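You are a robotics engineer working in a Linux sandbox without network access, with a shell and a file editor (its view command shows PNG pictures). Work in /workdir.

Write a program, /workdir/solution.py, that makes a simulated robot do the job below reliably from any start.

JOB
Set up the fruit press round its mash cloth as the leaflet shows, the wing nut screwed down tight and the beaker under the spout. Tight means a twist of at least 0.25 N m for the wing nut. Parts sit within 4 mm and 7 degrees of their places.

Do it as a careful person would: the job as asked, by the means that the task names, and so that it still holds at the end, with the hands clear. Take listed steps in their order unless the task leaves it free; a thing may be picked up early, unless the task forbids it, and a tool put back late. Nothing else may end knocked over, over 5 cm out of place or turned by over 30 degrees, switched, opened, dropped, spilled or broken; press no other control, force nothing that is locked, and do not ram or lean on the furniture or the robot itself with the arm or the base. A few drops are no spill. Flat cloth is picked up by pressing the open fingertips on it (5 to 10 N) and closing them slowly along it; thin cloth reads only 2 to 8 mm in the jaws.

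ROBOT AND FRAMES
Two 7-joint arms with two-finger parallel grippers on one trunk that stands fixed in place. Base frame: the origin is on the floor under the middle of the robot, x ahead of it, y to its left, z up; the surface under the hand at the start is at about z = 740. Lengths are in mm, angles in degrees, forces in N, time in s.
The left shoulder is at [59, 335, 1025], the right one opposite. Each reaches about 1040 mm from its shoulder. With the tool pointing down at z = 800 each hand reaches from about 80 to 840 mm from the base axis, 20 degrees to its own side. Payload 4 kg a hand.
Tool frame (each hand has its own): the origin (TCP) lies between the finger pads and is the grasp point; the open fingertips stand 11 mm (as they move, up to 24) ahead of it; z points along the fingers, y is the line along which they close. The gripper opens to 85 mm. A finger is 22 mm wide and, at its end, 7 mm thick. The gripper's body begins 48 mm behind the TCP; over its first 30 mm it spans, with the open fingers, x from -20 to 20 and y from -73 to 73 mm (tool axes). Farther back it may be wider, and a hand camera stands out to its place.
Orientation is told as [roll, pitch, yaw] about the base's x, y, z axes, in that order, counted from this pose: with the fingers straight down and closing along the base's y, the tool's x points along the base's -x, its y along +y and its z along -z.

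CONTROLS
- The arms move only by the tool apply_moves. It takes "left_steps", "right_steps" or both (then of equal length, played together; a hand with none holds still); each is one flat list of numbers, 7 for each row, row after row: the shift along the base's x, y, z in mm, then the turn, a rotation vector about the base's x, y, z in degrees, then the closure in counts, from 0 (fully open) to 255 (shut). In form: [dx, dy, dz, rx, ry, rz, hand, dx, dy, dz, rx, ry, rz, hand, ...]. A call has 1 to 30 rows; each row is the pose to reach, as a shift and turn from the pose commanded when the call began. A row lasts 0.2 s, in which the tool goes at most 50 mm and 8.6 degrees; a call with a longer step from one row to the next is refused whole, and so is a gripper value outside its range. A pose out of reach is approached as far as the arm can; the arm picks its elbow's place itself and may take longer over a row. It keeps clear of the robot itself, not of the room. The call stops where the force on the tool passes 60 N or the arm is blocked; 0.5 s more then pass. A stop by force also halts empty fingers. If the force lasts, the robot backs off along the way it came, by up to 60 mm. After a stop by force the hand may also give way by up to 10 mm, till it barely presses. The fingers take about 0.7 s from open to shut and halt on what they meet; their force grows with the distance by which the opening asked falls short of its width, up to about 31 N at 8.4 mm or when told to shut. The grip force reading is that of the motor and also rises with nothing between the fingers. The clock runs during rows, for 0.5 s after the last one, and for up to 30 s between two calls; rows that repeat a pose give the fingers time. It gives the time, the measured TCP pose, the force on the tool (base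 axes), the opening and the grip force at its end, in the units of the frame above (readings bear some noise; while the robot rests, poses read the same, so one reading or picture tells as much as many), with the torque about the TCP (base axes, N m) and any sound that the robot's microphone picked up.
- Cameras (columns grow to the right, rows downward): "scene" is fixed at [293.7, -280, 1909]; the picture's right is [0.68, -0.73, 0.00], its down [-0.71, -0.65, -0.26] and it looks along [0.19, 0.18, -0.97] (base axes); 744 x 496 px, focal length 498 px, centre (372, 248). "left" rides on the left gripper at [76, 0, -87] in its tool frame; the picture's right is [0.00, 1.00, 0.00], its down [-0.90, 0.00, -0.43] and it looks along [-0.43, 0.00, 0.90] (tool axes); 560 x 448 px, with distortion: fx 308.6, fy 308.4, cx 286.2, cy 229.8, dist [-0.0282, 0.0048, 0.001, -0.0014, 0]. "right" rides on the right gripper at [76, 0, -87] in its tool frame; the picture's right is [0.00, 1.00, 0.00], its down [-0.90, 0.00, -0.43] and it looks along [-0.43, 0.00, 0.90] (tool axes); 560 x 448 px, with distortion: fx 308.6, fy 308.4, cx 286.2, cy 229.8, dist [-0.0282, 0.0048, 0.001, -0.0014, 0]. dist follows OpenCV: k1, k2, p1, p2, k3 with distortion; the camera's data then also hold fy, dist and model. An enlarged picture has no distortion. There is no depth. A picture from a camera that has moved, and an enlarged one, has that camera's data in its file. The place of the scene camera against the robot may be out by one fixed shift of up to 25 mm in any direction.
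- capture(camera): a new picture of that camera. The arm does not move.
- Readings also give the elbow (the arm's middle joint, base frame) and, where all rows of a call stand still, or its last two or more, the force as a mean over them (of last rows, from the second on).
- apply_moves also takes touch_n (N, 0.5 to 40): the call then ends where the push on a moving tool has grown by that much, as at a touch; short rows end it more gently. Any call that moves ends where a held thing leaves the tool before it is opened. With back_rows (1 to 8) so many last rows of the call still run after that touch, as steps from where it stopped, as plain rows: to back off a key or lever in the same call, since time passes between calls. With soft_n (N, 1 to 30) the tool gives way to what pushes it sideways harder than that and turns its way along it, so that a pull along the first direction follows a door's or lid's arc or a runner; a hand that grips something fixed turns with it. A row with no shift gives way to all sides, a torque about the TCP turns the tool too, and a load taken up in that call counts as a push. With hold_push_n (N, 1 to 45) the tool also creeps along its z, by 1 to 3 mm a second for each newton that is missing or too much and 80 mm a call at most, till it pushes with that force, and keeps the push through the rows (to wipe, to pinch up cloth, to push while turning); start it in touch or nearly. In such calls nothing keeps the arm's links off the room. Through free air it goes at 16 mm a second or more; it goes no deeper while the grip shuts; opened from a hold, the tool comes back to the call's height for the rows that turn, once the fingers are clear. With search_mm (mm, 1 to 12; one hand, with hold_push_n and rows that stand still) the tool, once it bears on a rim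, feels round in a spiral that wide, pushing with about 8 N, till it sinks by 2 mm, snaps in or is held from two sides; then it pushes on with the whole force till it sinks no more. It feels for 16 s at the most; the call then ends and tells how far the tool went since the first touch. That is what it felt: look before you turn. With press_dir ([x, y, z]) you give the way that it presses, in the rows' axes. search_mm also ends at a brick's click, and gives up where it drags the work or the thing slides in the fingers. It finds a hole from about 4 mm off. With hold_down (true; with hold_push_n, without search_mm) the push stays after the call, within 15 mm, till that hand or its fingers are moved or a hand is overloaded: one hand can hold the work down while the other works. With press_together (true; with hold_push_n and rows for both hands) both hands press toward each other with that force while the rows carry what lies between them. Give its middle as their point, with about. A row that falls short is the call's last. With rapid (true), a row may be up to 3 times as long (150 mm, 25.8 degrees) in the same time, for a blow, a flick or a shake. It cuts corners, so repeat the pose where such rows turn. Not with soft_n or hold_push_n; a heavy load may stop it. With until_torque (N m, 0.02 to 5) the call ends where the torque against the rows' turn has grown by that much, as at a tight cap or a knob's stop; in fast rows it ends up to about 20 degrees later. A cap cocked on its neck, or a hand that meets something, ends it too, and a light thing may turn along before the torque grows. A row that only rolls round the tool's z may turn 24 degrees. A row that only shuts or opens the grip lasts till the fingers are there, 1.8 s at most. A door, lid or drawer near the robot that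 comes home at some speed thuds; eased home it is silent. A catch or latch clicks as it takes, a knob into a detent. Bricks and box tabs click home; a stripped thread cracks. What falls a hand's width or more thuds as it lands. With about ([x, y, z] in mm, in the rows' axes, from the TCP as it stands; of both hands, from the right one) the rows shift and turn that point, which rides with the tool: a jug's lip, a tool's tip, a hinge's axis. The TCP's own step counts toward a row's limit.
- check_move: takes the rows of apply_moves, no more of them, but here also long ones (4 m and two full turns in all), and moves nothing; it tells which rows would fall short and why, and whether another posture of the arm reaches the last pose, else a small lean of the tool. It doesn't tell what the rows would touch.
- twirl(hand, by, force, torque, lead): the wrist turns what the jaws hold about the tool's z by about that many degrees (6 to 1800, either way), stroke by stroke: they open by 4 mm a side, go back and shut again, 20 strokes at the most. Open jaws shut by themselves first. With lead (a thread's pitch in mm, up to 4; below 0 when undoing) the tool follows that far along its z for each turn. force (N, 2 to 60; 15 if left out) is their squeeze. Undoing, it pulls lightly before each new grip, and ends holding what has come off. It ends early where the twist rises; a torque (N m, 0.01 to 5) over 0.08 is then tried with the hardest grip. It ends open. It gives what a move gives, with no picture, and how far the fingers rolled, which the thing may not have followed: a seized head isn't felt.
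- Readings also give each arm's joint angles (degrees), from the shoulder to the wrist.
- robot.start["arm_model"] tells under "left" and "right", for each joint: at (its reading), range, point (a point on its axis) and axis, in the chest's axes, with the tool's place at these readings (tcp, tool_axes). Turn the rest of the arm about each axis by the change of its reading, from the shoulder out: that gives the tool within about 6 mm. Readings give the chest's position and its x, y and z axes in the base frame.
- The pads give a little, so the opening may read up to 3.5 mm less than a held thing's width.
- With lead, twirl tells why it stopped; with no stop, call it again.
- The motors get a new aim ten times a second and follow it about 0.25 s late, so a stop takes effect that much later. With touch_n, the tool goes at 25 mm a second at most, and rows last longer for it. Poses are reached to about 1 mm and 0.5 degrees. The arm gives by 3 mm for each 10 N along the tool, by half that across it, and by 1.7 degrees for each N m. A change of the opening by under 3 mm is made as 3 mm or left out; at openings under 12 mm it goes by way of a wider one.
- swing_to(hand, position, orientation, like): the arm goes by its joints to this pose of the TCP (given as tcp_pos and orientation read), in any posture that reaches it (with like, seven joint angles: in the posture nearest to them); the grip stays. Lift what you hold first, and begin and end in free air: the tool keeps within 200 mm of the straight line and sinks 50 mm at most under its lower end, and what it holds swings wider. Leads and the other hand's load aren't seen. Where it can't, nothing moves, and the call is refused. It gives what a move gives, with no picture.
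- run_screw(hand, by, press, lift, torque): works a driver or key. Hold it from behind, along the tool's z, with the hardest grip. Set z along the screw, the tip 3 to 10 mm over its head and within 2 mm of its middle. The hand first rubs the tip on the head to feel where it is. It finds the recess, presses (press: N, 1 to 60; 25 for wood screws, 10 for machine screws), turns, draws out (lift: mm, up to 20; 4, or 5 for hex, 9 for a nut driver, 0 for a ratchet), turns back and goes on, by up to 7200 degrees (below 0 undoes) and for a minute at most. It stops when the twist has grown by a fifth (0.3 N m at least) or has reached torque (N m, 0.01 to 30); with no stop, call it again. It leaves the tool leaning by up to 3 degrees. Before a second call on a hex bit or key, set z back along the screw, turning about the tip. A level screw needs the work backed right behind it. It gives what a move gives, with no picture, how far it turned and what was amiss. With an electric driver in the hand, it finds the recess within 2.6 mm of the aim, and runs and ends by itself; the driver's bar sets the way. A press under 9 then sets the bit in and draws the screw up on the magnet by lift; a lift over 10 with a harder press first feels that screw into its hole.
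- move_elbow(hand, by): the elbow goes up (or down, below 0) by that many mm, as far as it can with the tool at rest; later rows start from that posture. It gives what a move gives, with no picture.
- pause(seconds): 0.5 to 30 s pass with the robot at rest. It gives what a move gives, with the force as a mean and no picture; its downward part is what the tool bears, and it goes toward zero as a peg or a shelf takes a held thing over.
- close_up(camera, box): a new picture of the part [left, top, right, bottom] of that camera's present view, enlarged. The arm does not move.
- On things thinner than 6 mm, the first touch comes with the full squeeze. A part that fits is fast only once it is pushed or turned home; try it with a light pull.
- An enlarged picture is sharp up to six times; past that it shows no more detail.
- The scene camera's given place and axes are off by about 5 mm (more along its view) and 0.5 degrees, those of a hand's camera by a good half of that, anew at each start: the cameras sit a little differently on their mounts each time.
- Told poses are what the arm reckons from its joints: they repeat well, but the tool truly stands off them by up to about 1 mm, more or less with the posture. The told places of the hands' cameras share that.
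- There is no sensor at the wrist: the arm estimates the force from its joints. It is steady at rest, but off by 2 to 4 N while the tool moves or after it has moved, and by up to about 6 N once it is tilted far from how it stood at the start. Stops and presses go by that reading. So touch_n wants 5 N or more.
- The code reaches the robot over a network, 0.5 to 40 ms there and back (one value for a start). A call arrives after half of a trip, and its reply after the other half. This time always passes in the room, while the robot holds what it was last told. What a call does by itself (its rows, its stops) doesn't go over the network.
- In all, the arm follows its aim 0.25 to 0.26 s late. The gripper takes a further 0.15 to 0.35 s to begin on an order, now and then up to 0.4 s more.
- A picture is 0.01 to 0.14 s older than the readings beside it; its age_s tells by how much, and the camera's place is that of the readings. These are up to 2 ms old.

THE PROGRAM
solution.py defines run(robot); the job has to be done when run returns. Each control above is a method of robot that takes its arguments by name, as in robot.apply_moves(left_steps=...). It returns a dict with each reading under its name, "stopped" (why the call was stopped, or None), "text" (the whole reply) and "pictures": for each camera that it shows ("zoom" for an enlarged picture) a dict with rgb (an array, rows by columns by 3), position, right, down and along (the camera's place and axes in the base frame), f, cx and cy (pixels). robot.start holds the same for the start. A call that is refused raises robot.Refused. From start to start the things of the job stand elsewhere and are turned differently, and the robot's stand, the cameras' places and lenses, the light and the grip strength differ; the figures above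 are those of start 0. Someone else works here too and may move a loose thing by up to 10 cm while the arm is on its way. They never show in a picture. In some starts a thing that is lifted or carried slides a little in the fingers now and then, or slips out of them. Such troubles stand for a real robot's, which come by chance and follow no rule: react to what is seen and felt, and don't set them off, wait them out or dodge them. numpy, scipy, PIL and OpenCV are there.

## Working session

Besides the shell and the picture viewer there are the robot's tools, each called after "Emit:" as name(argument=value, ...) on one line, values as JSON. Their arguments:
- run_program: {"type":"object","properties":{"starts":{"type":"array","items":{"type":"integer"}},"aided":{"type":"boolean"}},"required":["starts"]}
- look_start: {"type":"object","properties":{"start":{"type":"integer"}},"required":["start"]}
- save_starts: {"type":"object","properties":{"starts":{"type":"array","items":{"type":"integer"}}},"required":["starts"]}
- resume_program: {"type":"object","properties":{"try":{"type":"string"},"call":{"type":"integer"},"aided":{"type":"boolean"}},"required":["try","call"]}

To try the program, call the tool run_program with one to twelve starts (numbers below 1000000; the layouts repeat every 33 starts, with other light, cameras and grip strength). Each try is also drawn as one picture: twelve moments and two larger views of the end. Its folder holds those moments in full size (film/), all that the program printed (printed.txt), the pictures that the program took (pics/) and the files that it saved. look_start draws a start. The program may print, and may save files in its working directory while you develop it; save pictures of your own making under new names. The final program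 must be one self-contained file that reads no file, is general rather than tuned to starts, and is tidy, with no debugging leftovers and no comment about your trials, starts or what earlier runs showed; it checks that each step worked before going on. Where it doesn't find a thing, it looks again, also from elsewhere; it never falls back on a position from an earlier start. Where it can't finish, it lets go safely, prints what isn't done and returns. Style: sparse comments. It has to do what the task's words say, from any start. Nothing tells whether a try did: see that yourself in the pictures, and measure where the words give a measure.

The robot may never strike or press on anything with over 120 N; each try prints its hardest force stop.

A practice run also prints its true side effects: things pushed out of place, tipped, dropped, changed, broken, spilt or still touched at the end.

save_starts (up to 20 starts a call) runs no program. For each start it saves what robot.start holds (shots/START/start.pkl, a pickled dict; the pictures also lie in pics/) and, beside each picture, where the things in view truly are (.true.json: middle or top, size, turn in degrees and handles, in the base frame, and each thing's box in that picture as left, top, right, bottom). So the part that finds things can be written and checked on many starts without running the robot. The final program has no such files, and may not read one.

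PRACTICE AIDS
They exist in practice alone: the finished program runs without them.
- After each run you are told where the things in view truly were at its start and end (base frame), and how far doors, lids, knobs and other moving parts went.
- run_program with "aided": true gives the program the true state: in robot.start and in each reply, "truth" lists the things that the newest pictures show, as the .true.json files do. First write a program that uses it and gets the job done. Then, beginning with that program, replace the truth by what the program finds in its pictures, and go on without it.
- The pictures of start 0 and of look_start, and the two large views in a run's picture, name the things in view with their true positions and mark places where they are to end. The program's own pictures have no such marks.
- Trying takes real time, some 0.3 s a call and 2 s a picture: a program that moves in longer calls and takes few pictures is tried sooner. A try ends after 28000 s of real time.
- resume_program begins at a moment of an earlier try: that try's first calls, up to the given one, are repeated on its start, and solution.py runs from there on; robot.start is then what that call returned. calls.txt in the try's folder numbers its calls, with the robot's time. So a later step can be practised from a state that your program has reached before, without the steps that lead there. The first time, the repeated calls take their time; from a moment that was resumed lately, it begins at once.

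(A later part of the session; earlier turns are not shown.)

```bash
cd /workdir; cat src/10_geom.py src/20_parts.py src/25_hand.py
```

```text
"""Sets up the fruit press: basket, staples, boards, blocks, plate, wing nut and beaker."""
import contextlib
import functools
import itertools
import re

import cv2
import numpy as np
from numpy.linalg import inv as inverse
from scipy.ndimage import map_coordinates
from scipy.sparse.csgraph import dijkstra
from scipy.spatial import ConvexHull, cKDTree
from scipy.spatial.transform import Rotation

TABLE = 740.0
FAR = 72.0
UP = np.array([0.0, 0.0, 1.0])
DOWNWARD = np.diag([-1.0, 1.0, -1.0])
np.set_printoptions(suppress=True, linewidth=200, precision=2)  # dev
note = print  # dev
sketch = mark = lambda *a, **k: None  # dev


# ---------------------------------------------------------------- poses (4 x 4, mm and degrees)

def unit(v):
    v = np.asarray(v, float)
    return v / np.maximum(np.linalg.norm(v, axis=-1, keepdims=True), 1e-12)


def shift(x=0.0, y=0.0, z=0.0):
    T = np.eye(4)
    T[:3, 3] = x, y, z
    return T


def turn(x=0.0, y=0.0, z=0.0):
    T = np.eye(4)
    T[:3, :3] = Rotation.from_rotvec([x, y, z], degrees=True).as_matrix()
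    return T


def apply(T, points):
    return np.asarray(points, float) @ T[:3, :3].T + T[:3, 3]


def difference(A, B):
    """Shift and rotation vector, in the base's axes, that take pose A to pose B."""
    return np.r_[B[:3, 3] - A[:3, 3], Rotation.from_matrix(B[:3, :3] @ A[:3, :3].T).as_rotvec(degrees=True)]


def moved(T, step):
    out = turn(*step[3:]) @ T
    out[:3, 3] = T[:3, 3] + step[:3]
    return out


def raised(T, dz):
    return shift(z=dz) @ T


def heading(T):
    return np.degrees(np.arctan2(T[1, 0], T[0, 0]))


def tilt(T):
    return np.degrees(np.arccos(np.clip(T[2, 2], -1, 1)))


def wrap(angle, period=360.0):
    return (angle + period / 2) % period - period / 2


def arc(radius, start=0.0, end=360.0, count=36, centre=(0.0, 0.0)):
    a = np.radians(np.linspace(start, end, count, endpoint=end - start != 360))
    return np.c_[radius * np.cos(a), radius * np.sin(a)] + centre


def rectangle(x0, x1, y0, y1):
    return np.array([[x0, y0], [x1, y0], [x1, y1], [x0, y1]], float)


# ---------------------------------------------------------------- shapes

class Shape:
    """A rigid thing: samples of its edges, for fitting, and convex solids, for hiding and outlines."""

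    def __init__(self, spacing=2.0):
        self.spacing = spacing
        self.rows, self.solids, self.paints = [], [], []

    def edge(self, a, b, n1, n2, soft=False):
        a, b = np.asarray(a, float), np.asarray(b, float)
        length = np.linalg.norm(b - a)
        count = max(1, int(round(length / self.spacing)))
        for s in (np.arange(count) + 0.5) / count:
            self.rows.append(np.r_[a + s * (b - a), unit(b - a), n1, n2, soft, length / count])

    def prism(self, outline, z0, z1, T=np.eye(4), paint=None, edges="tbs"):
        """Outline (anticlockwise; clockwise for a hole) drawn out along z, with top, bottom and side edges."""
        outline = np.asarray(outline, float)
        low, high = (apply(T, np.c_[outline, np.full(len(outline), z)]) for z in (z0, z1))
        axis = T[:3, 2]
        normals = unit(np.cross(np.roll(low, -1, 0) - low, axis))
        for i in range(len(outline)):
            j = (i + 1) % len(outline)
            if "t" in edges:
                self.edge(high[i], high[j], normals[i], axis)
            if "b" in edges:
                self.edge(low[i], low[j], normals[i], -axis)
            if "s" in edges:
                self.edge(low[j], high[j], normals[i], normals[j], normals[i] @ normals[j] > 0.9)
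        if paint:
            self.solid(np.r_[low, high], paint)

    def solid(self, corners, paint):
        self.solids.append(np.asarray(corners, float))
        self.paints.append(paint)

    def finish(self):
        rows = np.array(self.rows).reshape(-1, 14)
        self.points, self.tangents, self.n1, self.n2 = (rows[:, i:i + 3] for i in (0, 3, 6, 9))
        self.soft, self.lengths = rows[:, 12] > 0, rows[:, 13]
        planes = [np.unique(ConvexHull(s).equations.round(5), axis=0) for s in self.solids]
        self.planes = np.concatenate(planes)
        self.firsts = np.cumsum([0] + [len(p) for p in planes[:-1]])
        self.corners = np.concatenate(self.solids)
        ends = np.cumsum([len(s) for s in self.solids])
        self.parts = [slice(end - len(s), end) for end, s in zip(ends, self.solids)]
        self.low, self.high = self.corners.min(0), self.corners.max(0)
        self.middle = (self.low + self.high) / 2
        self.radius = np.linalg.norm(self.corners - self.middle, axis=1).max()
        return self

    def resting(self, pose):
        """The pose, turned like this one, in which the shape stands over the origin and touches z = 0."""
        return shift(*-apply(pose, self.middle)[:2], -apply(pose, self.corners)[:, 2].min()) @ pose

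    def hides(self, points, eye, margin=0.0):
        """Whether the solids, grown by margin, lie between these points and the eye (own frame)."""
        depth = points @ self.planes[:, :3].T + self.planes[:, 3] - margin
        rate = (eye - points) @ self.planes[:, :3].T
        t = -depth / np.where(np.abs(rate) < 1e-9, 1e-9, rate)
        enter = np.maximum.reduceat(np.where(rate <= -1e-9, t, 0.0), self.firsts, axis=1)
        leave = np.minimum.reduceat(np.where(rate > -1e-9, t, 1.0), self.firsts, axis=1)
        return (np.maximum(enter, 0) < np.minimum(leave, 1)).any(1)

    def field(self):
        """A grid of the distance to the solids, out to FAR, and its spacing."""
        step = max(1.5, self.radius / 65)
        grid = np.full(((self.high - self.low + 2 * FAR) / step).astype(int) + 2, FAR, np.float32)
        for corners, planes in zip(self.solids, np.split(self.planes.astype(np.float32), self.firsts[1:])):
            first, last = (corners.min(0) - self.low) // step, (corners.max(0) - self.low + 2 * FAR) // step + 1
            box = tuple(slice(int(a), int(b)) for a, b in zip(first, last))
            x, y, z = ((axis * step + low - FAR).astype(np.float32) for axis, low in zip(np.ogrid[box], self.low))
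            depth = functools.reduce(np.maximum, ((a * x + b * y) + (c * z + d) for a, b, c, d in planes))
            out = [np.maximum(np.maximum(c.min() - axis, axis - c.max()), 0) for axis, c in zip((x, y, z), corners.T)]
            beyond = np.sqrt(out[0] ** 2 + out[1] ** 2 + out[2] ** 2)
            grid[box] = np.minimum(grid[box], np.where(beyond > 0, np.maximum(depth, beyond), depth))
        return grid, step

    def distance(self, points):
        """A lower bound of the distance from the points (own frame) to the solids."""
        grid, step = self.field
        return map_coordinates(grid, ((points - self.low + FAR) / step).T, order=1, cval=FAR)

    def facing(self, eye):
        """Indices of the edge samples that an eye (own frame) can see."""
        sight = unit(eye - self.points)
        a, b = (sight * self.n1).sum(1), (sight * self.n2).sum(1)
        show = np.where(self.soft, a * b < 0, np.maximum(a, b) > 0.05)
        show &= np.abs((sight * self.tangents).sum(1)) < 0.97
        index = np.flatnonzero(show)
        lifted = self.points[index] + 0.3 * unit(self.n1[index] + self.n2[index])
        return index[~self.hides(lifted, eye, -0.05)]


# ---------------------------------------------------------------- the parts (z up, origin at the bottom)

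ON_EDGE = turn(x=90)
TRAY_FLOOR, CLOTH_TOP, SPINDLE_TOP = 78.0, 148.0, 246.0
LUG_HOLE, LUG_TOP = np.array([10.0, 76.0]), 84.0
NOTCH, BATTEN_TOP = 24.0, 26.0
BEAKER_SPOT = np.array([0.0, -126.0, 14.0])


def base_shape():
    """Origin on the spindle's axis; the spout points along -y."""
    shape = Shape(5.0)
    shape.prism(rectangle(-115, 115, -165, 110), 0, 12, paint="wood", edges="ts")
    shape.prism(rectangle(-113, 113, -163, 108), 0, 14, paint="wood", edges="")
    for angle in (90, 210, 330):
        shape.prism(rectangle(78, 112, -12, 12), 14, 18, turn(z=angle), "red", edges="")
        shape.prism(rectangle(74, 96, -8, 8), 18, 74, turn(z=angle), "red", edges="")
    shape.prism(arc(94, count=24), 73, TRAY_FLOOR, paint="red", edges="")
    outer, inner = arc(97, -85, 265, 25), arc(92, -85, 265, 25)
    for k in range(24):
        shape.prism([inner[k], outer[k], outer[k + 1], inner[k + 1]], TRAY_FLOOR, 93, paint="red", edges="")
    shape.prism(np.r_[arc(96.9, -85, 265, 61), arc(91.6, 265, -85, 61)], TRAY_FLOOR, 93, edges="t")
    shape.prism(rectangle(-9.5, 9.5, -112.5, -95), 75, 86, paint="red", edges="ts")
    shape.solid(np.r_[np.c_[arc(53.2, count=20), np.full(20, TRAY_FLOOR)], np.c_[arc(53.2, count=20), np.full(20, 138)],
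                      np.c_[arc(47, count=20), np.full(20, CLOTH_TOP)]], "cloth")
    shape.spacing = 2.0
    shape.prism(arc(6.9, count=24), CLOTH_TOP, SPINDLE_TOP - 3, paint="steel", edges="s")
    shape.prism(arc(5.2, count=16), SPINDLE_TOP - 3, SPINDLE_TOP + 0.4, paint="steel", edges="t")
    return shape.finish()


def basket_shape():
    """Origin on the basket's axis; the middle stave stands on +x."""
    shape = Shape(3.0)
    for k in range(-3, 4):
        shape.prism(rectangle(56.3, 63.1, -10.4, 10.4), 0, 92, turn(z=25.2 * k), "wood")
    hoop = arc(63.9, -86, 86, 15)
    for z0, z1 in ((12, 26), (69, 83)):
        for a, b in zip(hoop, hoop[1:]):
            shape.prism([0.98 * a, a, b, 0.98 * b], z0, z1, paint="steel", edges="")
            for z, way in ((z0, -UP), (z1, UP)):
                shape.edge(np.r_[a, z], np.r_[b, z], np.r_[unit(a + b), 0], way)
    shape.spacing = 1.5
    for k in (1, -1):
        add_lug(shape, shift(*LUG_HOLE * [1, k], LUG_TOP) @ turn(z=90 - 90 * k))
    return shape.finish()


def add_lug(shape, T=np.eye(4)):
    """Origin at the mouth of the hole; the lug points along +y."""
    shape.prism(rectangle(-8, 8, -11.5, 7.9), -10.8, 0, T, "steel")
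    shape.prism(arc(3.35, count=16)[::-1], -10.8, 0, T, edges="t")
    return shape


def add_bar(shape, z0, z1, notched_below, T):
    top = [(40, z1), (33.5, z1), (32, z1 - 3), (16, z1 - 3), (14.5, z1)]
    top += [(-x, z) for x, z in top[::-1]]
    bottom = [(-x, z0 + z1 - z) for x, z in top] if notched_below else [(-40, z0), (40, z0)]
    shape.prism(bottom + top, -7, 7, T @ ON_EDGE)
    shape.prism(rectangle(-40, 40, z0 + 3 * notched_below, z1 - 3), -7, 7, T @ ON_EDGE, "wood", edges="")
    for x0, x1 in ((-40, -33.5), (-14.5, 14.5), (33.5, 40)):
        shape.prism(rectangle(x0, x1, z0, z1), -7, 7, T @ ON_EDGE, "wood", edges="")


def board_shape():
    """Origin at the middle of the full disc; the round side is +x."""
    shape = Shape(2.0)
    rim = arc(55, -89.5, 89.5, 25)
    shape.prism(np.r_[rim, [(0.4, 8), (7.8, 8), (7.8, -8), (0.4, -8)]], 0, 11.8)
    shape.prism(arc(55, -81.8, 81.8, 15), 0, 11.8, paint="wood", edges="")
    for k in (1, -1):
        shape.prism(rectangle(0.4, 8, *sorted((8 * k, 54.5 * k))), 0, 11.8, paint="wood", edges="")
    add_bar(shape, 11.8, BATTEN_TOP, False, shift(NOTCH) @ turn(z=90))
    return shape.finish()


def block_shape():
    shape = Shape(1.5)
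    add_bar(shape, 0, 20, True, np.eye(4))
    return shape.finish()


def plate_shape():
    shape = Shape()
    shape.prism(arc(37, count=48), 0, 8, paint="red")
    shape.prism(arc(15, count=32), 8, 20, paint="red")
    shape.prism(arc(7.8, count=24)[::-1], 0, 20, edges="t")
    return shape.finish()


def nut_shape():
    shape = Shape(1.2)
    shape.prism(arc(13.8, count=32), 0, 18, paint="dark")
    shape.prism(arc(8.4, count=24)[::-1], 0, 18, edges="t")
    for angle in (0, 180):
        wing = [(12.5, 3.8), (35.4, 9.4), (39.5, 25.7), (31, 29.5), (12.5, 16)]
        shape.prism(wing, -3.85, 3.85, turn(z=angle) @ ON_EDGE, "dark")
    return shape.finish()


def staple_shape():
    """Origin under the middle of the head."""
    shape = Shape(0.8)
    side = [(1.8, 0), (3, 1.2), (3, 14.8), (1.8, 16)]
    shape.prism(side + [(-y, z) for y, z in side[::-1]], -14.8, 14.8, turn(z=90) @ ON_EDGE, "green")
    for x in (-10, 10):
        shape.prism(arc(2.0, count=16, centre=(x, 0)), -22, 0, paint="steel", edges="sb")
    return shape.finish()


def box_shape(outline, height, spacing=100.0):
    shape = Shape(spacing)
    shape.prism(outline, 0, height, paint="wood")
    return shape.finish()


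def beaker_shape():
    shape = Shape()
    shape.prism(arc(25), 0, 49.8, edges="bs")
    shape.prism(arc(25), 0, 3, paint="white", edges="")
    ring = arc(1, count=18)
    for a, b in zip(ring, np.roll(ring, -1, 0)):
        shape.prism([22 * a, 25 * a, 25 * b, 22 * b], 3, 49.8, paint="white", edges="")
        shape.prism([21.9 * a, 25.8 * a, 25.8 * b, 21.9 * b], 49.8, 52.5, paint="blue", edges="")
    shape.prism(arc(25.8), 49.8, 52.5, edges="tb")
    shape.prism(arc(21.9)[::-1], 49.8, 52.5, edges="t")
    return shape.finish()


def leaflet_shape():
    """Origin at the middle of the sheet's lower edge; it leans back along +x."""
    shape = Shape(8.0)
    shape.prism(rectangle(0, 3, -212, 212), 0, 299, turn(y=30), "paper")
    return shape.finish()


class Kind:
    """A sort of thing: its shape, telling colours, the turn after which it looks the same, and its count.

    Its bed is the turn that lays it on its side, for those that can wait like that.
    """

    def __init__(self, name, shape, paints, period, count, least_area, least_score=0.3, bed=np.eye(4)):
        self.name, self.shape, self.paints, self.bed = name, shape, paints, bed
        self.period, self.count, self.least_area, self.least_score = period, count, least_area, least_score

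    def marks(self):
        """The corners of the solids that have its telling colours."""
        return np.concatenate([s for s, paint in zip(self.shape.solids, self.shape.paints) if paint in self.paints])


BASE = Kind("press base", base_shape(), ["red", "wood"], 360, 1, 6000, 0.12)
LEAFLET = Kind("leaflet", leaflet_shape(), ["paper"], 360, 1, 15000, 0.12)
BASKET = Kind("basket half", basket_shape(), ["wood"], 360, 2, 1200, 0.22, turn(y=90))
HOLDER = Kind("staple block", box_shape(rectangle(-58, 58, -20, 20), 30, 2.5), ["wood"], 180, 1, 2000, 0.4)
BOARD = Kind("half board", board_shape(), ["wood"], 360, 2, 2000)
BLOCK = Kind("notched block", block_shape(), ["wood"], 180, 4, 500, 0.24, ON_EDGE)
PLATE = Kind("pressure plate", plate_shape(), ["red"], 15, 1, 1500)
BEAKER = Kind("beaker", beaker_shape(), ["blue"], 15, 1, 40, 0.2, turn(x=89))
NUT = Kind("wing nut", nut_shape(), ["dark"], 180, 1, 300, 0.15, ON_EDGE)
STAPLE = Kind("staple", staple_shape(), ["green"], 180, 2, 60, 0.2, ON_EDGE)
LUG = Kind("lug", add_lug(Shape(0.8)).finish(), [], 360, 0, 0)
UNSEEN = Kind("whatever stands on the table", box_shape(rectangle(380, 1200, -800, 800), 265), [], 360, 0, 0)
LOOSE = (BASKET, HOLDER, BOARD, PLATE, BLOCK, BEAKER, NUT)


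class Thing:
    def __init__(self, kind, pose):
        self.kind, self.shape, self.pose = kind, kind.shape, pose
        self.place, self.bad_grips = None, []

    @property
    def middle(self):
        return apply(self.pose, self.shape.middle)

    @property
    def toppled(self):
        return min(tilt(self.pose @ same) for same in likenesses(self.kind)) > 25


def likenesses(kind):
    """The turns of a part after which it looks the same."""
    turns = [turn(z=yaw) for yaw in range(0, 360, kind.period)]
    flip = shift(z=kind.shape.high[2]) @ turn(x=180)
    return turns + [T @ flip for T in turns] if kind in (BLOCK, HOLDER) else turns


# ---------------------------------------------------------------- the robot's own geometry

SHOULDER = np.array([60.0, 330.0, 1024.7])
UPPER_ARM, FOREARM, HAND_LENGTH = 421.0, 314.3, 309.5
LENS = np.array([76.0, 0.0, -87.0])
LENS_TILT = 25.5
OPEN = 85.2
SIDES = {"left": 1, "right": -1}


def fingertip(gap):
    """How far the fingertips stand ahead of the TCP at this opening."""
    return np.sqrt(57.0 ** 2 - (37.0 - (OPEN - gap) / 2) ** 2) - 32.4


def finger_outlines(gap):
    """Outlines in the tool's (y, z), with their half widths along x, of one finger's pieces."""
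    y, z = gap / 2, fingertip(gap)
    swing = np.radians(45.0 * (OPEN - gap) / OPEN - 7)
    knuckle = np.array([30.6 + 31.7 * np.cos(swing), -83.0 + 31.7 * np.sin(swing)])
    joint = np.array([y + 6.0, z - 44.0])
    return [(rectangle(y, y + 7, z - 37.5, z), 11.0),
            (rectangle(y + 7, y + 13.5, z - 42, z - 6.5), 8.5),
            (np.array([(y + 13.5, z - 39), (y + 13.5, z - 54), (y + 28, z - 54), (y + 28, z - 44.5)]), 13.5),
            (np.r_[arc(6.5, count=8, centre=(y + 25, z - 50)), arc(6.5, count=8, centre=knuckle)], 13.5),
            (np.r_[arc(6.0, count=8, centre=joint), arc(6.0, count=8, centre=(13, -77))], 15.5)]


@functools.lru_cache(maxsize=None)
def gripper_shape(gap):
    """The fingers as the hand's own camera sees them."""
    shape = Shape(1.5)
    for side in (0, 180):
        frame = turn(z=side) @ turn(z=90) @ turn(x=90)
        for outline, half in finger_outlines(gap):
            shape.prism(outline, -half, half, frame, "dark", edges="")
    shape.prism(rectangle(-20, 20, -38, 38), -100, -48, paint="dark", edges="")
    return shape.finish()


@functools.lru_cache(maxsize=None)
def gripper_balls(gap):
    """Balls (x, y, z, radius) in the tool's frame that stand for the hand, its camera and the wrist."""
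    balls = []
    for outline, half in finger_outlines(gap):
        ring = outline[ConvexHull(outline).vertices]
        for a, b in zip(ring, np.roll(ring, -1, 0)):
            for s in np.arange(0, 1, 1 / np.ceil(np.linalg.norm(b - a) / 8)):
                y, z = a + s * (b - a)
                balls += [(x, k * y, z, 0) for x in (-half, 0, half) for k in (1, -1)]
    for z, width, half in ((-54, 18, 13.5), (-66, 27, 13.5), (-78, 35, 13.5), (-92, 32, 10)):
        balls += [(x, y, z, 6) for x in (-half, half) for y in np.linspace(-width, width, 7)]
    balls += [(x, y, -108, 9) for x, y in arc(29, count=12)]
    balls += [(-44, y, z, 13) for y in (-7, 7) for z in (-93, -116)]
    balls += [(82, 0, -100, 22), (55, 0, -116, 9), (60, -22, -160, 28), (60, 22, -160, 28)]
    balls += [(0, 0, -z, 42) for z in range(140, 320, 28)]
    return np.array(balls, float)


def posture(side, poses):
    """Wrist distance, the last three joint angles and the elbow for these tool poses, elbow up."""
    mirror = np.array([1.0, side, 1.0])
    axes = poses[..., :3, :3] * mirror[:, None] * mirror
    wrist = poses[..., :3, 3] * mirror - HAND_LENGTH * axes[..., 2] - SHOULDER
    span = np.linalg.norm(wrist, axis=-1)
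    out = unit(wrist)
    rise = unit(UP - out[..., 2:] * out)
    cos = np.clip((UPPER_ARM ** 2 + span ** 2 - FOREARM ** 2) / (2 * UPPER_ARM * span), -1, 1)[..., None]
    elbow = UPPER_ARM * (cos * out + np.sqrt(1 - cos ** 2) * rise)
    fore, hinge = unit(wrist - elbow), np.cross(rise, out)
    local = np.stack([np.cross(hinge, fore), hinge, fore], -2) @ (axes * [-1, -1, 1])
    roll = np.degrees(np.arctan2(local[..., 1, 2], local[..., 0, 2]))
    bend = np.degrees(np.arccos(np.clip(local[..., 2, 2], -1, 1)))
    spin = np.degrees(np.arctan2(local[..., 2, 1], -local[..., 2, 0]))
    return span, roll, bend, spin, (elbow + SHOULDER) * mirror


def strain(side, poses, in_passing=False):
    """Zero for a pose that comes easily to the arm, one at the edge of what it should be asked."""
    span, roll, bend, spin, _ = posture(side, poses)
    terms = [np.interp(span, (660, 718, 726, 729, 800), (0, 0.9, 1, 1.12, 3)), (310 - span) / 40,
             (bend - 100) / 12, (35 - bend) / 20, (np.abs(roll) - 70) / 35]
    if in_passing:
        return np.maximum(np.max(terms, axis=0), 0) / 1.12
    return np.maximum(np.max(terms + [(np.abs(spin) - 140) / 27], axis=0), 0)


def bearing(side, position):
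    return np.degrees(np.arctan2(position[..., 1] - side * SHOULDER[1], position[..., 0] - SHOULDER[0]))


def to_course(side, pose, last_joint=None):
    """Position, spin and lean of a pose; the spin counts from the wrist's stop, so blends never cross it."""
    pointing = pose[:3, 2]
    lean = Rotation.from_rotvec(unit(np.cross(-UP, pointing)) * np.arccos(np.clip(-pointing[2], -1, 1)))
    yaw = heading(lean.inv().as_matrix() @ pose[:3, :3] @ DOWNWARD)
    rough = 180 - side * (posture(side, pose)[3] if last_joint is None else last_joint)
    spin = rough + wrap(yaw - bearing(side, pose[:3, 3]) - rough)
    return np.r_[pose[:3, 3], spin, (lean.as_rotvec(degrees=True) @ turn(z=yaw)[:3, :3])[:2]]


def from_course(side, courses):
    courses = np.atleast_2d(courses)
    yaw = courses[:, 3] + bearing(side, courses[:, :3])
    turns = (Rotation.from_rotvec(yaw[:, None] * UP, degrees=True)
             * Rotation.from_rotvec(np.c_[courses[:, 4:], np.zeros(len(courses))], degrees=True))
    poses = np.tile(np.eye(4), (len(courses), 1, 1))
    poses[:, :3, :3] = turns.as_matrix() @ DOWNWARD
    poses[:, :3, 3] = courses[:, :3]
    return poses


def tool_pose(position, yaw, pitch=0.0):
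    pose = shift(*position) @ turn(z=yaw) @ turn(y=pitch)
    pose[:3, :3] = pose[:3, :3] @ DOWNWARD
    return pose


def viewpoint(target, distance, yaw, elevation, above_centre=8.0):
    """The tool pose whose camera looks at the target from this distance, heading and elevation."""
    pose = tool_pose((0, 0, 0), yaw, LENS_TILT - 90 + elevation - above_centre)
    eye = target - distance * (turn(z=yaw) @ turn(y=elevation))[:3, 0]
    pose[:3, 3] = eye - pose[:3, :3] @ LENS
    return pose
```

```bash
cd /workdir; cat src/30_view.py; sed -n 1,250p src/35_fit.py
```

```text
# ---------------------------------------------------------------- pictures

def ramp(x, low, high):
    return np.clip((x - low) / (high - low), 0, 1)


def contrast(change):
    """The size of a change of colour, with hue counting for more than brightness."""
    grey = change.mean(-1, keepdims=True)
    return np.sqrt(grey[..., 0] ** 2 + 2.0 * ((change - grey) ** 2).sum(-1))


class Camera:
    """What has been learnt of a camera: how it sits on its mount, where the tool is, and its colour cast."""

    def __init__(self):
        self.mount, self.tool_offsets, self.casts = np.eye(4), [], []

    @property
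    def tool(self):
        first = self.tool_offsets[0]
        return moved(first, np.mean([difference(first, offset) for offset in self.tool_offsets[:8]], 0))


class View:
    """A picture and the pose of its camera, whose axes are right, down and along."""

    def __init__(self, picture, camera, enlarged=False):
        self.camera, self.enlarged = camera, enlarged
        self.rgb = np.asarray(picture["rgb"])
        self.height, self.width = self.rgb.shape[:2]
        self.told = np.eye(4)
        axes = np.array([picture[k] for k in ("right", "down", "along")], float).T
        self.told[:3, :3] = Rotation.from_matrix(axes).as_matrix()
        self.told[:3, 3] = picture["position"]
        self.focal = np.array([picture["f"], picture.get("fy", picture["f"])], float)
        self.centre = np.array([picture["cx"], picture["cy"]], float)
        self.dist = picture.get("dist")
        self.tones = cv2.GaussianBlur(self.rgb.astype(np.float32) + 4, (0, 0), 0.8)
        self.screens, self.edge_cache = [], {}

    @property
    def pose(self):
        return self.told @ self.camera.mount

    @property
    def eye(self):
        return self.pose[:3, 3]

    def project(self, points):
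        local = apply(inverse(self.pose), points)
        x, y = np.moveaxis(local[..., :2] / np.maximum(local[..., 2:], 1.0), -1, 0)
        if self.dist is not None:
            k1, k2, p1, p2, k3 = self.dist
            r2 = np.minimum(x * x + y * y, 3.0)
            g = 1 + r2 * (k1 + r2 * (k2 + r2 * k3))
            x, y = (x * g + 2 * p1 * x * y + p2 * (r2 + 2 * x * x), y * g + p1 * (r2 + 2 * y * y) + 2 * p2 * x * y)
        return np.stack([x, y], -1) * self.focal + self.centre

    def scale(self, point):
        """Pixels to the millimetre at this point."""
        return self.focal[0] / max((point - self.eye) @ self.pose[:3, 2], 30.0)

    def ray(self, pixel):
        """The direction in which this pixel looks."""
        aim = np.array(pixel, float)
        for _ in range(3):
            ray = self.pose[:3, :3] @ np.r_[(aim - self.centre) / self.focal, 1]
            aim += pixel - self.project(self.eye + 100 * ray)
        return unit(ray)

    def at_height(self, pixel, z):
        """The point at this height that shows in this pixel."""
        ray = self.ray(pixel)
        return self.eye + ray * (z - self.eye[2]) / min(ray[2], -1e-3)

    def inside(self, pixels, border=2):
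        return ((pixels > border) & (pixels < [self.width - border, self.height - border])).all(-1)

    def read(self, image, pixels):
        grid = (pixels - 0.5).astype(np.float32)
        return cv2.remap(image, grid[..., 0], grid[..., 1], cv2.INTER_LINEAR, borderMode=cv2.BORDER_REPLICATE)

    def hidden(self, points, screens):
        out = np.zeros(len(points), bool)
        for shape, pose, margin in screens:
            back = inverse(pose)
            local, eye = apply(back, points), apply(back, self.eye)
            sight = eye - local
            along = np.clip(((shape.middle - local) * sight).sum(1) / (sight * sight).sum(1), 0, 1)
            near = np.linalg.norm(local + along[:, None] * sight - shape.middle, axis=1) < shape.radius + margin
            near &= ~out
            if near.any():
                out[near] = shape.hides(local[near], eye, margin)
        return out

    def visible(self, shape, pose, screens=()):
        index = shape.facing(apply(inverse(pose), self.eye))
        points = apply(pose, shape.points[index])
        ahead = (points - self.eye) @ self.pose[:3, 2] > 20
        keep = ahead & self.inside(self.project(points))
        index, points = index[keep], points[keep]
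        return index[~self.hidden(points, list(screens) + self.screens)]

    def profiles(self, shape, pose, index, reach):
        """Pixels and normals of these edge samples, and contrast and brightness across each, pixel by pixel."""
        points = apply(pose, shape.points[index])
        pixels = self.project(points)
        along = unit(self.project(points + 0.5 * shape.tangents[index] @ pose[:3, :3].T) - pixels)
        across = along[:, ::-1] * [1, -1]
        grid = pixels[:, None] + np.arange(-reach - 1, reach + 2)[:, None] * across[:, None]
        tones = sum(self.read(self.tones, grid + s * along[:, None]) for s in (-1.5, 0, 1.5)) / 3
        return pixels, across, contrast((tones[:, 2:] - tones[:, :-2]) / 2), tones[:, 1:-1].mean(2)

    def edge_maps(self, tolerance):
        """For eight directions, how surely (out of 255) an edge runs that way within this many pixels."""
        if 0 not in self.edge_cache:
            dx, dy = (cv2.Sobel(np.sqrt(self.tones), cv2.CV_32F, *order) / 8 for order in ((1, 0), (0, 1)))
            angles = np.arange(8, dtype=np.float32) * np.float32(np.pi / 8)
            strength = np.array([contrast(dy * np.cos(a) - dx * np.sin(a)) for a in angles])
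            sureness = ramp(strength, 0.08, 0.6) * (strength / (strength.max(0) + 1e-6)) ** 6
            self.edge_cache[0] = (255 * sureness).astype(np.uint8)
        if tolerance not in self.edge_cache:
            disc = cv2.getStructuringElement(cv2.MORPH_ELLIPSE, (2 * tolerance + 1,) * 2)
            self.edge_cache[tolerance] = np.array([cv2.GaussianBlur(cv2.dilate(m, disc), (0, 0), 0.6 * tolerance)
                                                   for m in self.edge_cache[0]])
        return self.edge_cache[tolerance]

    def learn_cast(self):
        """The table's colour, taken from the bluer part of what lies at its height."""
        grid = np.mgrid[400:800:8, -500:500:8, TABLE:TABLE + 1].reshape(3, -1).T
        grid = grid[self.inside(self.project(grid))]
        grid = grid[~self.hidden(grid, self.screens)]
        if len(grid) > 200:
            tones = self.read(cv2.blur(self.rgb, (5, 5)), self.project(grid)[None])[0] + 8.0
            warmth = tones[:, 0] / tones[:, 2]
            low, high = np.percentile(warmth, [10, 40])
            self.camera.casts.append(np.median(tones[(warmth >= low) & (warmth <= high)], 0))

    def colours(self):
        """For each paint, how likely each pixel is to show it."""
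        smooth = cv2.GaussianBlur(self.rgb.astype(np.float32), (0, 0), 0.6) + 8
        tones = np.log(smooth / np.median(self.camera.casts, 0).astype(np.float32))
        light, rg, gb = tones.mean(2), tones[..., 0] - tones[..., 1], tones[..., 1] - tones[..., 2]
        red = ramp(rg - gb, 0.2, 0.4)
        green = ramp(-rg, 0.1, 0.25) * ramp(gb, 0.05, 0.2)
        bleached = 0.14 * ramp(smooth.max(2), 215, 255)
        wood = ramp(rg + gb + bleached, 0.27, 0.45) * (1 - red) * (1 - green)
        blue = ramp(-rg - gb, 0.1, 0.3)
        plain = (1 - red) * (1 - green) * (1 - wood) * (1 - blue)
        table = (plain > 0.5) & (np.abs(light) < 0.45)
        light = light - (np.median(light[table]) if table.any() else 0)
        share, around, hue = (cv2.blur(plain * image, (91, 91)) for image in (1, light, rg))
        shade = np.minimum(around / (share + 0.01), 0) - light
        warmer = ramp(cv2.GaussianBlur(plain * (rg - hue / (share + 0.01)), (0, 0), 1.2), 0.004, 0.022)
        warmer *= ramp(-cv2.GaussianBlur((red + wood) * ramp(light, -0.9, -0.5), (0, 0), 3), -0.1, -0.02)
        dark = plain * (0.55 * ramp(shade, 0.2, 0.55) * (1 - warmer) + warmer * ramp(shade, -0.1, 0.2))
        return dict(red=red, green=green, wood=wood, blue=blue, dark=dark,
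                    paper=np.maximum(ramp(light, 0.1, 0.3), red + wood))

    def paint(self, shape, pose, canvas, inks, scale=1.0, corner=(0, 0)):
        """Fills the outline of each solid on the canvas with its ink, the lowest first."""
        points = apply(pose, shape.corners)
        depths = (points - self.eye) @ self.pose[:3, 2]
        pixels = ((self.project(points) - corner) * scale - 0.5).clip(-4000, 4000)
        pixels = np.round(pixels * 16).astype(np.int32)
        for k in np.argsort([points[part, 2].mean() for part in shape.parts]):
            part = shape.parts[k]
            if depths[part].max() > 25:
                cv2.fillConvexPoly(canvas, cv2.convexHull(pixels[part][depths[part] > 5]), inks[k], shift=4)
        return canvas

    def clear_of(self, screens, paints=None):
        """One where neither the fingers nor these things show; with paints, only what looks like those counts."""
        free = np.ones((self.height, self.width), np.uint8)
        for shape, pose, _ in sorted(screens, key=lambda screen: screen[1][2, 3]):
            self.paint(shape, pose, free, [int(bool(paints) and paint not in (*paints, "paper", "cloth"))
                                           for paint in shape.paints])
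        for shape, pose, _ in self.screens:
            self.paint(shape, pose, free, [0] * len(shape.parts))
        return cv2.erode(free, np.ones((5, 5), np.uint8)).astype(np.float32)

    def blobs(self, paint, free):
        """Middle, longer side and area, in pixels, of each patch of this paint."""
        marked = (self.colours[paint] * free > 0.5).astype(np.uint8)
        marked = cv2.morphologyEx(marked, cv2.MORPH_CLOSE, np.ones((5, 5), np.uint8))
        return [(np.array([left + width / 2, top + height / 2]), max(width, height), area)
                for left, top, width, height, area in cv2.connectedComponentsWithStats(marked)[2][1:] if area > 10]


# ---------------------------------------------------------------- fitting shapes to pictures

ON_TABLE = np.array([8, 8, 0.1, 0.03, 0.03, 8])
ANYHOW = np.array([8, 8, 8, 10, 10, 10])
SURENESS = 0.1  # mm: one picture never places a thing better than this, however many edges it shows


def edge_pull(view, shape, pose, index, blur):
    """How far each edge sample is from an edge of the picture, its weight, and how that changes as it moves."""
    points = apply(pose, shape.points[index])
    scale = view.scale(apply(pose, shape.middle))
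    blur = max(blur * scale, 0.9)
    reach = int(2.2 * blur + 3)
    pixels, across, strength, brightness = view.profiles(shape, pose, index, reach)
    before, middle, after = strength[:, :-2], strength[:, 1:-1], strength[:, 2:]
    peaks = np.where((middle >= before) & (middle > after), ramp(middle / np.sqrt(brightness[:, 1:-1]), 0.12, 1.2), 0)
    offsets = np.arange(1 - reach, reach) + np.clip(
        0.5 * (before - after) / np.minimum(before - 2 * middle + after, -1e-6), -0.5, 0.5)
    votes = np.sqrt(peaks) * np.exp(-0.5 * (offsets / blur) ** 2)
    best = np.arange(len(index)), votes.argmax(1)
    trust = votes[best] ** 2 / (votes.sum(1) + 0.05)
    length = np.minimum(shape.lengths[index] * scale / 10, 1)
    weights = trust * length / (0.15 + 0.25 * blur ** 2 + (0.15 * scale) ** 2)
    weights /= 1 + weights.sum() * (SURENESS * scale) ** 2
    slopes = np.stack([((view.project(points + 0.05 * e) - pixels) * across).sum(1) for e in np.eye(3)], 1) / 0.05
    return offsets[best], weights, slopes, points, votes[best]


def twist_rows(slopes, points, frame):
    return np.c_[slopes @ frame[:3, :3], np.radians(np.cross(points - frame[:3, 3], slopes)) @ frame[:3, :3]]


def nudge(frame, twist):
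    """The motion that shifts and turns things along and about the axes of this frame."""
    return frame @ moved(np.eye(4), twist) @ inverse(frame)


def refine(views, things, spread, screens, frame, reach=3.0, twist=np.zeros(6)):
    """The motion, within spread along the frame's axes, that fits these things' edges best, and the fit."""
    for step, blur in enumerate(np.r_[np.geomspace(reach, 0.35, 6), 0.35]):
        motion = nudge(frame, twist)
        if step in (0, 3):
            seen = [(view, thing, view.visible(thing.shape, motion @ thing.pose, screens + screens_of(things, thing)))
                    for view in views for thing in things]
        normal, target, votes = np.diag(1 / spread ** 2), -twist / spread ** 2, []
        for view, thing, index in seen:
            if len(index) > 3:
                offsets, weights, slopes, points, vote = edge_pull(view, thing.shape, motion @ thing.pose, index, blur)
                rows = twist_rows(slopes, points, shift(*(frame[:3, :3] @ twist[:3])) @ frame)
                normal, target = normal + rows.T @ (rows * weights[:, None]), target + rows.T @ (weights * offsets)
                votes.append(vote)
        if not votes:
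            return np.eye(4), 0.0
        twist = twist + np.linalg.solve(normal, target)
    return nudge(frame, twist), np.concatenate(votes).mean()


def settle(views, thing, screens, spread=ON_TABLE, reach=3.0):
    """Fits a thing that lies still to the views; tells how well its edges fit."""
    frame = shift(*thing.middle)
    motion, fit = refine(views, [thing], spread, screens, frame, reach)
    thing.pose = motion @ thing.pose
    return fit


def sweep(views, shape, poses, axes, extent, step, screens):
    """Of these poses, shifted by up to extent along two axes, the one whose edges fit the views best."""
    offsets = np.arange(-extent, extent + 0.1, step)
    shifts = np.stack(np.meshgrid(offsets, offsets), -1).reshape(-1, 2) @ axes
    found = []
    for pose in poses:
        total, count = np.zeros(len(shifts)), 20
        for view in views:
            index = view.visible(shape, pose, screens)
            index = index[::1 + len(index) // 200]
            if len(index):
                points = apply(pose, shape.points[index])
                along = view.project(points + 0.5 * shape.tangents[index] @ pose[:3, :3].T) - view.project(points)
                ways = np.round(np.arctan2(along[:, 1], along[:, 0]) * 8 / np.pi).astype(int) % 8
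                maps = view.edge_maps(int(np.clip(0.6 * step * view.scale(apply(pose, shape.middle)), 1, 8)))
                pixels = view.project(points + shifts[:, None]).clip(0, [view.width - 1, view.height - 1]).astype(int)
                total, count = total + maps[ways, pixels[..., 1], pixels[..., 0]].sum(1), count + len(index)
        found.append((total.max() / count, shift(*shifts[total.argmax()]) @ pose))
    return max(found, key=lambda entry: entry[0])[1]


def sweep_table(views, thing, screens, extent, angle, step=2.0):
    about = shift(*thing.middle)
    poses = [nudge(about, [0, 0, 0, 0, 0, yaw]) @ thing.pose for yaw in range(-angle, angle + 1, 6)]
    thing.pose = sweep(views, thing.shape, poses, np.eye(3)[:2], extent, step, screens)


def calibrate(views, things, slack=0.0):
    """Fits the cameras' mounts together with the poses of the things, which may show up to slack out of place."""
    cameras = list(dict.fromkeys(view.camera for view in views))
    seen = []
    for view, (k, thing) in itertools.product(views, enumerate(things)):
        screens = screens_of(things, thing)
        index = view.visible(thing.shape, thing.pose, screens)
        if len(index) > 20:
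            shown = thing.pose
            if slack:
                shown = sweep([view], thing.shape, [shown], view.pose[:3, :2].T, slack, 1.5, screens)
            seen.append((view, k, index, shown[:3, 3] - thing.pose[:3, 3]))
    spread = np.r_[np.tile([3, 3, 5, 0.4, 0.4, 0.4], len(cameras)), np.tile(ON_TABLE, len(things))]
    total = np.zeros(len(spread))
    for step, blur in enumerate((2.5, 3.0, 2.5, 2.0, 1.5, 1.0, 0.7, 0.5, 0.35, 0.35)):
        normal, target = np.diag(1 / spread ** 2), -total / spread ** 2
        frames = [shift(*thing.pose[:3, 3]) for thing in things]
        for view, k, index, lead in seen:
            lead = lead * (step == 0)
            offsets, weights, slopes, points, _ = edge_pull(view, things[k].shape, shift(*lead) @ things[k].pose, index, blur)
            rows = np.c_[-twist_rows(slopes, points, view.pose), twist_rows(slopes, points, frames[k])]
            columns = (6 * np.array([[cameras.index(view.camera)], [len(cameras) + k]]) + np.arange(6)).ravel()
            normal[np.ix_(columns, columns)] += rows.T @ (rows * weights[:, None])
            target[columns] += rows.T @ (weights * (offsets + slopes @ lead))
        changes = np.linalg.solve(normal, target)
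        total += changes
        for camera, change in zip(cameras, changes.reshape(-1, 6)):
            camera.mount = camera.mount @ moved(np.eye(4), change)
        for thing, frame, change in zip(things, frames, changes.reshape(-1, 6)[len(cameras):]):
            thing.pose = nudge(frame, change) @ thing.pose


def screens_of(things, but=None):
    return [(thing.shape, thing.pose, 0.3) for thing in things if thing is not but]


# ---------------------------------------------------------------- finding things by colour and outline

class Patch:
    """The part of a view round some pixels, shrunk so that outlines can be matched against it quickly."""

    def __init__(self, view, kind, free, pixel, scale, slack=0.0):
        self.view, self.kind = view, kind
        self.scale = min(1.0, 40 / (kind.shape.radius * scale))
        self.half = int(1.45 * kind.shape.radius * scale * self.scale) + 6
        self.slack = int(slack * self.scale)
        size = 2 * (self.half + self.slack)
        warp = np.c_[np.eye(2) * self.scale, size / 2 - 0.5 + (0.5 - np.asarray(pixel)) * self.scale]

        def cut(image):
            return cv2.warpAffine(cv2.GaussianBlur(image, (0, 0), 0.4 / self.scale), warp, (size, size))

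        self.pixel, self.free = np.asarray(pixel), cut(free)
        self.maps = {paint: cut(view.colours[paint] * free) for paint in kind.paints}

    def masks(self, pose):
        inks = [1 + (self.kind.paints.index(p) + 1 if p in self.kind.paints else 0) for p in self.kind.shape.paints]
        canvas = np.zeros((2 * self.half,) * 2, np.uint8)
        corner = self.view.project(apply(pose, self.kind.shape.middle)) - self.half / self.scale
        self.view.paint(self.kind.shape, pose, canvas, inks, self.scale, corner)
        near = cv2.dilate((canvas > 0).astype(np.float32), np.ones((3, 3), np.uint8))
        ring = cv2.dilate(near, np.ones((7, 7), np.uint8)) - near
        return [(canvas == k + 2).astype(np.float32) for k in range(len(self.kind.paints))], ring

    def match(self, pose):
        """The best score that this pose reaches when shifted, and the pixel at which its middle then shows."""
        masks, ring = self.masks(pose)
        area = sum(mask.sum() for mask in masks) + 1e-6
        score = sum(cv2.matchTemplate(2 * self.maps[paint] - self.free, mask, cv2.TM_CCORR)
                    for paint, mask in zip(self.kind.paints, masks)) / area
        score -= cv2.matchTemplate(sum(self.maps.values()), ring, cv2.TM_CCORR) / (ring.sum() + 1e-6)
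        _, best, _, place = cv2.minMaxLoc(score)
        return best, self.pixel + (np.array(place) - self.slack) / self.scale

    def best_upright(self, middle, yaws):
        """Score, heading and middle of the best match of an upright thing near this middle."""
        score, pixel, yaw = max(((*self.match(centred(self.kind, middle, turn(z=yaw))), yaw) for yaw in yaws),
                                key=lambda found: found[0])
        return score, yaw, self.view.at_height(pixel, middle[2])


def centred(kind, middle, orientation):
    return shift(*middle) @ orientation @ shift(*-kind.shape.middle)


def colour_fit(views, kind, pose, screens):
    """How well the colours in and round the outline fit, and in how many whole views that was seen."""
    middle, total, count = apply(pose, kind.shape.middle), 0.0, 0.0
    marks = apply(pose, 0.8 * kind.marks + 0.2 * kind.marks.mean(0))
    for view in views:
        if (middle - view.eye) @ view.pose[:3, 2] > 40 and view.inside(view.project(middle), -60):
            in_front = [screen for screen in screens if view.hidden(marks, [screen]).mean() > 0.15]
            free = view.clear_of(in_front) * view.clear_of(screens, kind.paints)
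            patch = Patch(view, kind, free, view.project(middle), view.scale(middle))
            masks, ring = patch.masks(pose)
            shown = sum((mask * patch.free).sum() for mask in masks)
            if shown > 3:
                inside = sum((mask * patch.maps[paint]).sum() for paint, mask in zip(kind.paints, masks)) / shown
                outside = (ring * sum(patch.maps.values())).sum() / max((ring * patch.free).sum(), 0.3 * ring.sum())
                share = (shown / sum(mask.sum() for mask in masks)) ** 2
                total, count = total + share * (inside - outside), count + share
    return total / max(count, 1e-6), count


def within_bounds(point):
    return 280 < point[0] < 1100 and abs(point[1]) < 800 and TABLE - 15 < point[2] < TABLE + 260


def sightings(view, kind, screens):
    """Scores and poses of the likeliest upright place of this kind in each patch of its colour."""
    free = view.clear_of(screens)
    for pixel, length, area in view.blobs(kind.paints[0], free):
        middle = view.at_height(pixel, TABLE + kind.shape.middle[2])
        scale = view.scale(middle)
        if within_bounds(middle) and area > kind.least_area * scale ** 2:
            size = kind.shape.radius * scale
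            patch = Patch(view, kind, free, pixel, scale, max(length / 2 - 0.4 * size, 0.7 * size))
            score, yaw, middle = patch.best_upright(middle, range(0, kind.period, 15))
            if score > 0.15:
                score, yaw, middle = patch.best_upright(middle, range(yaw - 9, yaw + 10, 3))
                yield score, centred(kind, middle, turn(z=yaw))


def merit(views, thing, screens, edges):
    """A score for a find, from the fit of its edges and of its colours."""
    colours, shown = colour_fit(views, thing.kind, thing.pose, screens)
    note(f"  {thing.kind.name} {thing.middle.round()} {heading(thing.pose):.0f} t{tilt(thing.pose):.0f} e{edges:.2f} c{colours:.2f} n{shown:.1f}")  # dev
    return edges * colours * min(shown / 0.5, 1)


def find(views, kind, count, known):
    """Up to count things of this kind that stand on the table in these views, besides the known ones."""
    found = []
    while len(found) < count:
        screens, scored = screens_of(known + found), []
        seen = [sighting for view in views for sighting in sightings(view, kind, screens)]
        for _, pose in sorted(seen, key=lambda sighting: -sighting[0])[:10 * count]:
            if not any(alike(kind, pose, other.pose) for _, other in scored):
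                thing = Thing(kind, pose)
                if kind is NUT:
                    sweep_table(views, thing, screens, 14, 24)
                edges = settle(views, thing, screens, reach=2 if kind is NUT else 5)
                scored.append((merit(views, thing, screens, edges), thing))
        before = len(found)
        for score, thing in sorted(scored, key=lambda entry: -entry[0]):
            if score > kind.least_score and len(found) < count and not any(overlap(thing, t) for t in known + found):
                found.append(thing)
        if len(found) == before:
            break
    return found


def crossing(eyes, rays, guess):
    """The point nearest to these lines of sight; along lines that all run one way, the guess decides."""
    across = np.eye(3) - np.asarray(rays)[:, :, None] * np.asarray(rays)[:, None]
    pull = np.einsum("nij,nj->i", across, eyes)
    return np.linalg.solve(across.sum(0) + 1e-3 * np.eye(3), pull + 1e-3 * np.asarray(guess))
```

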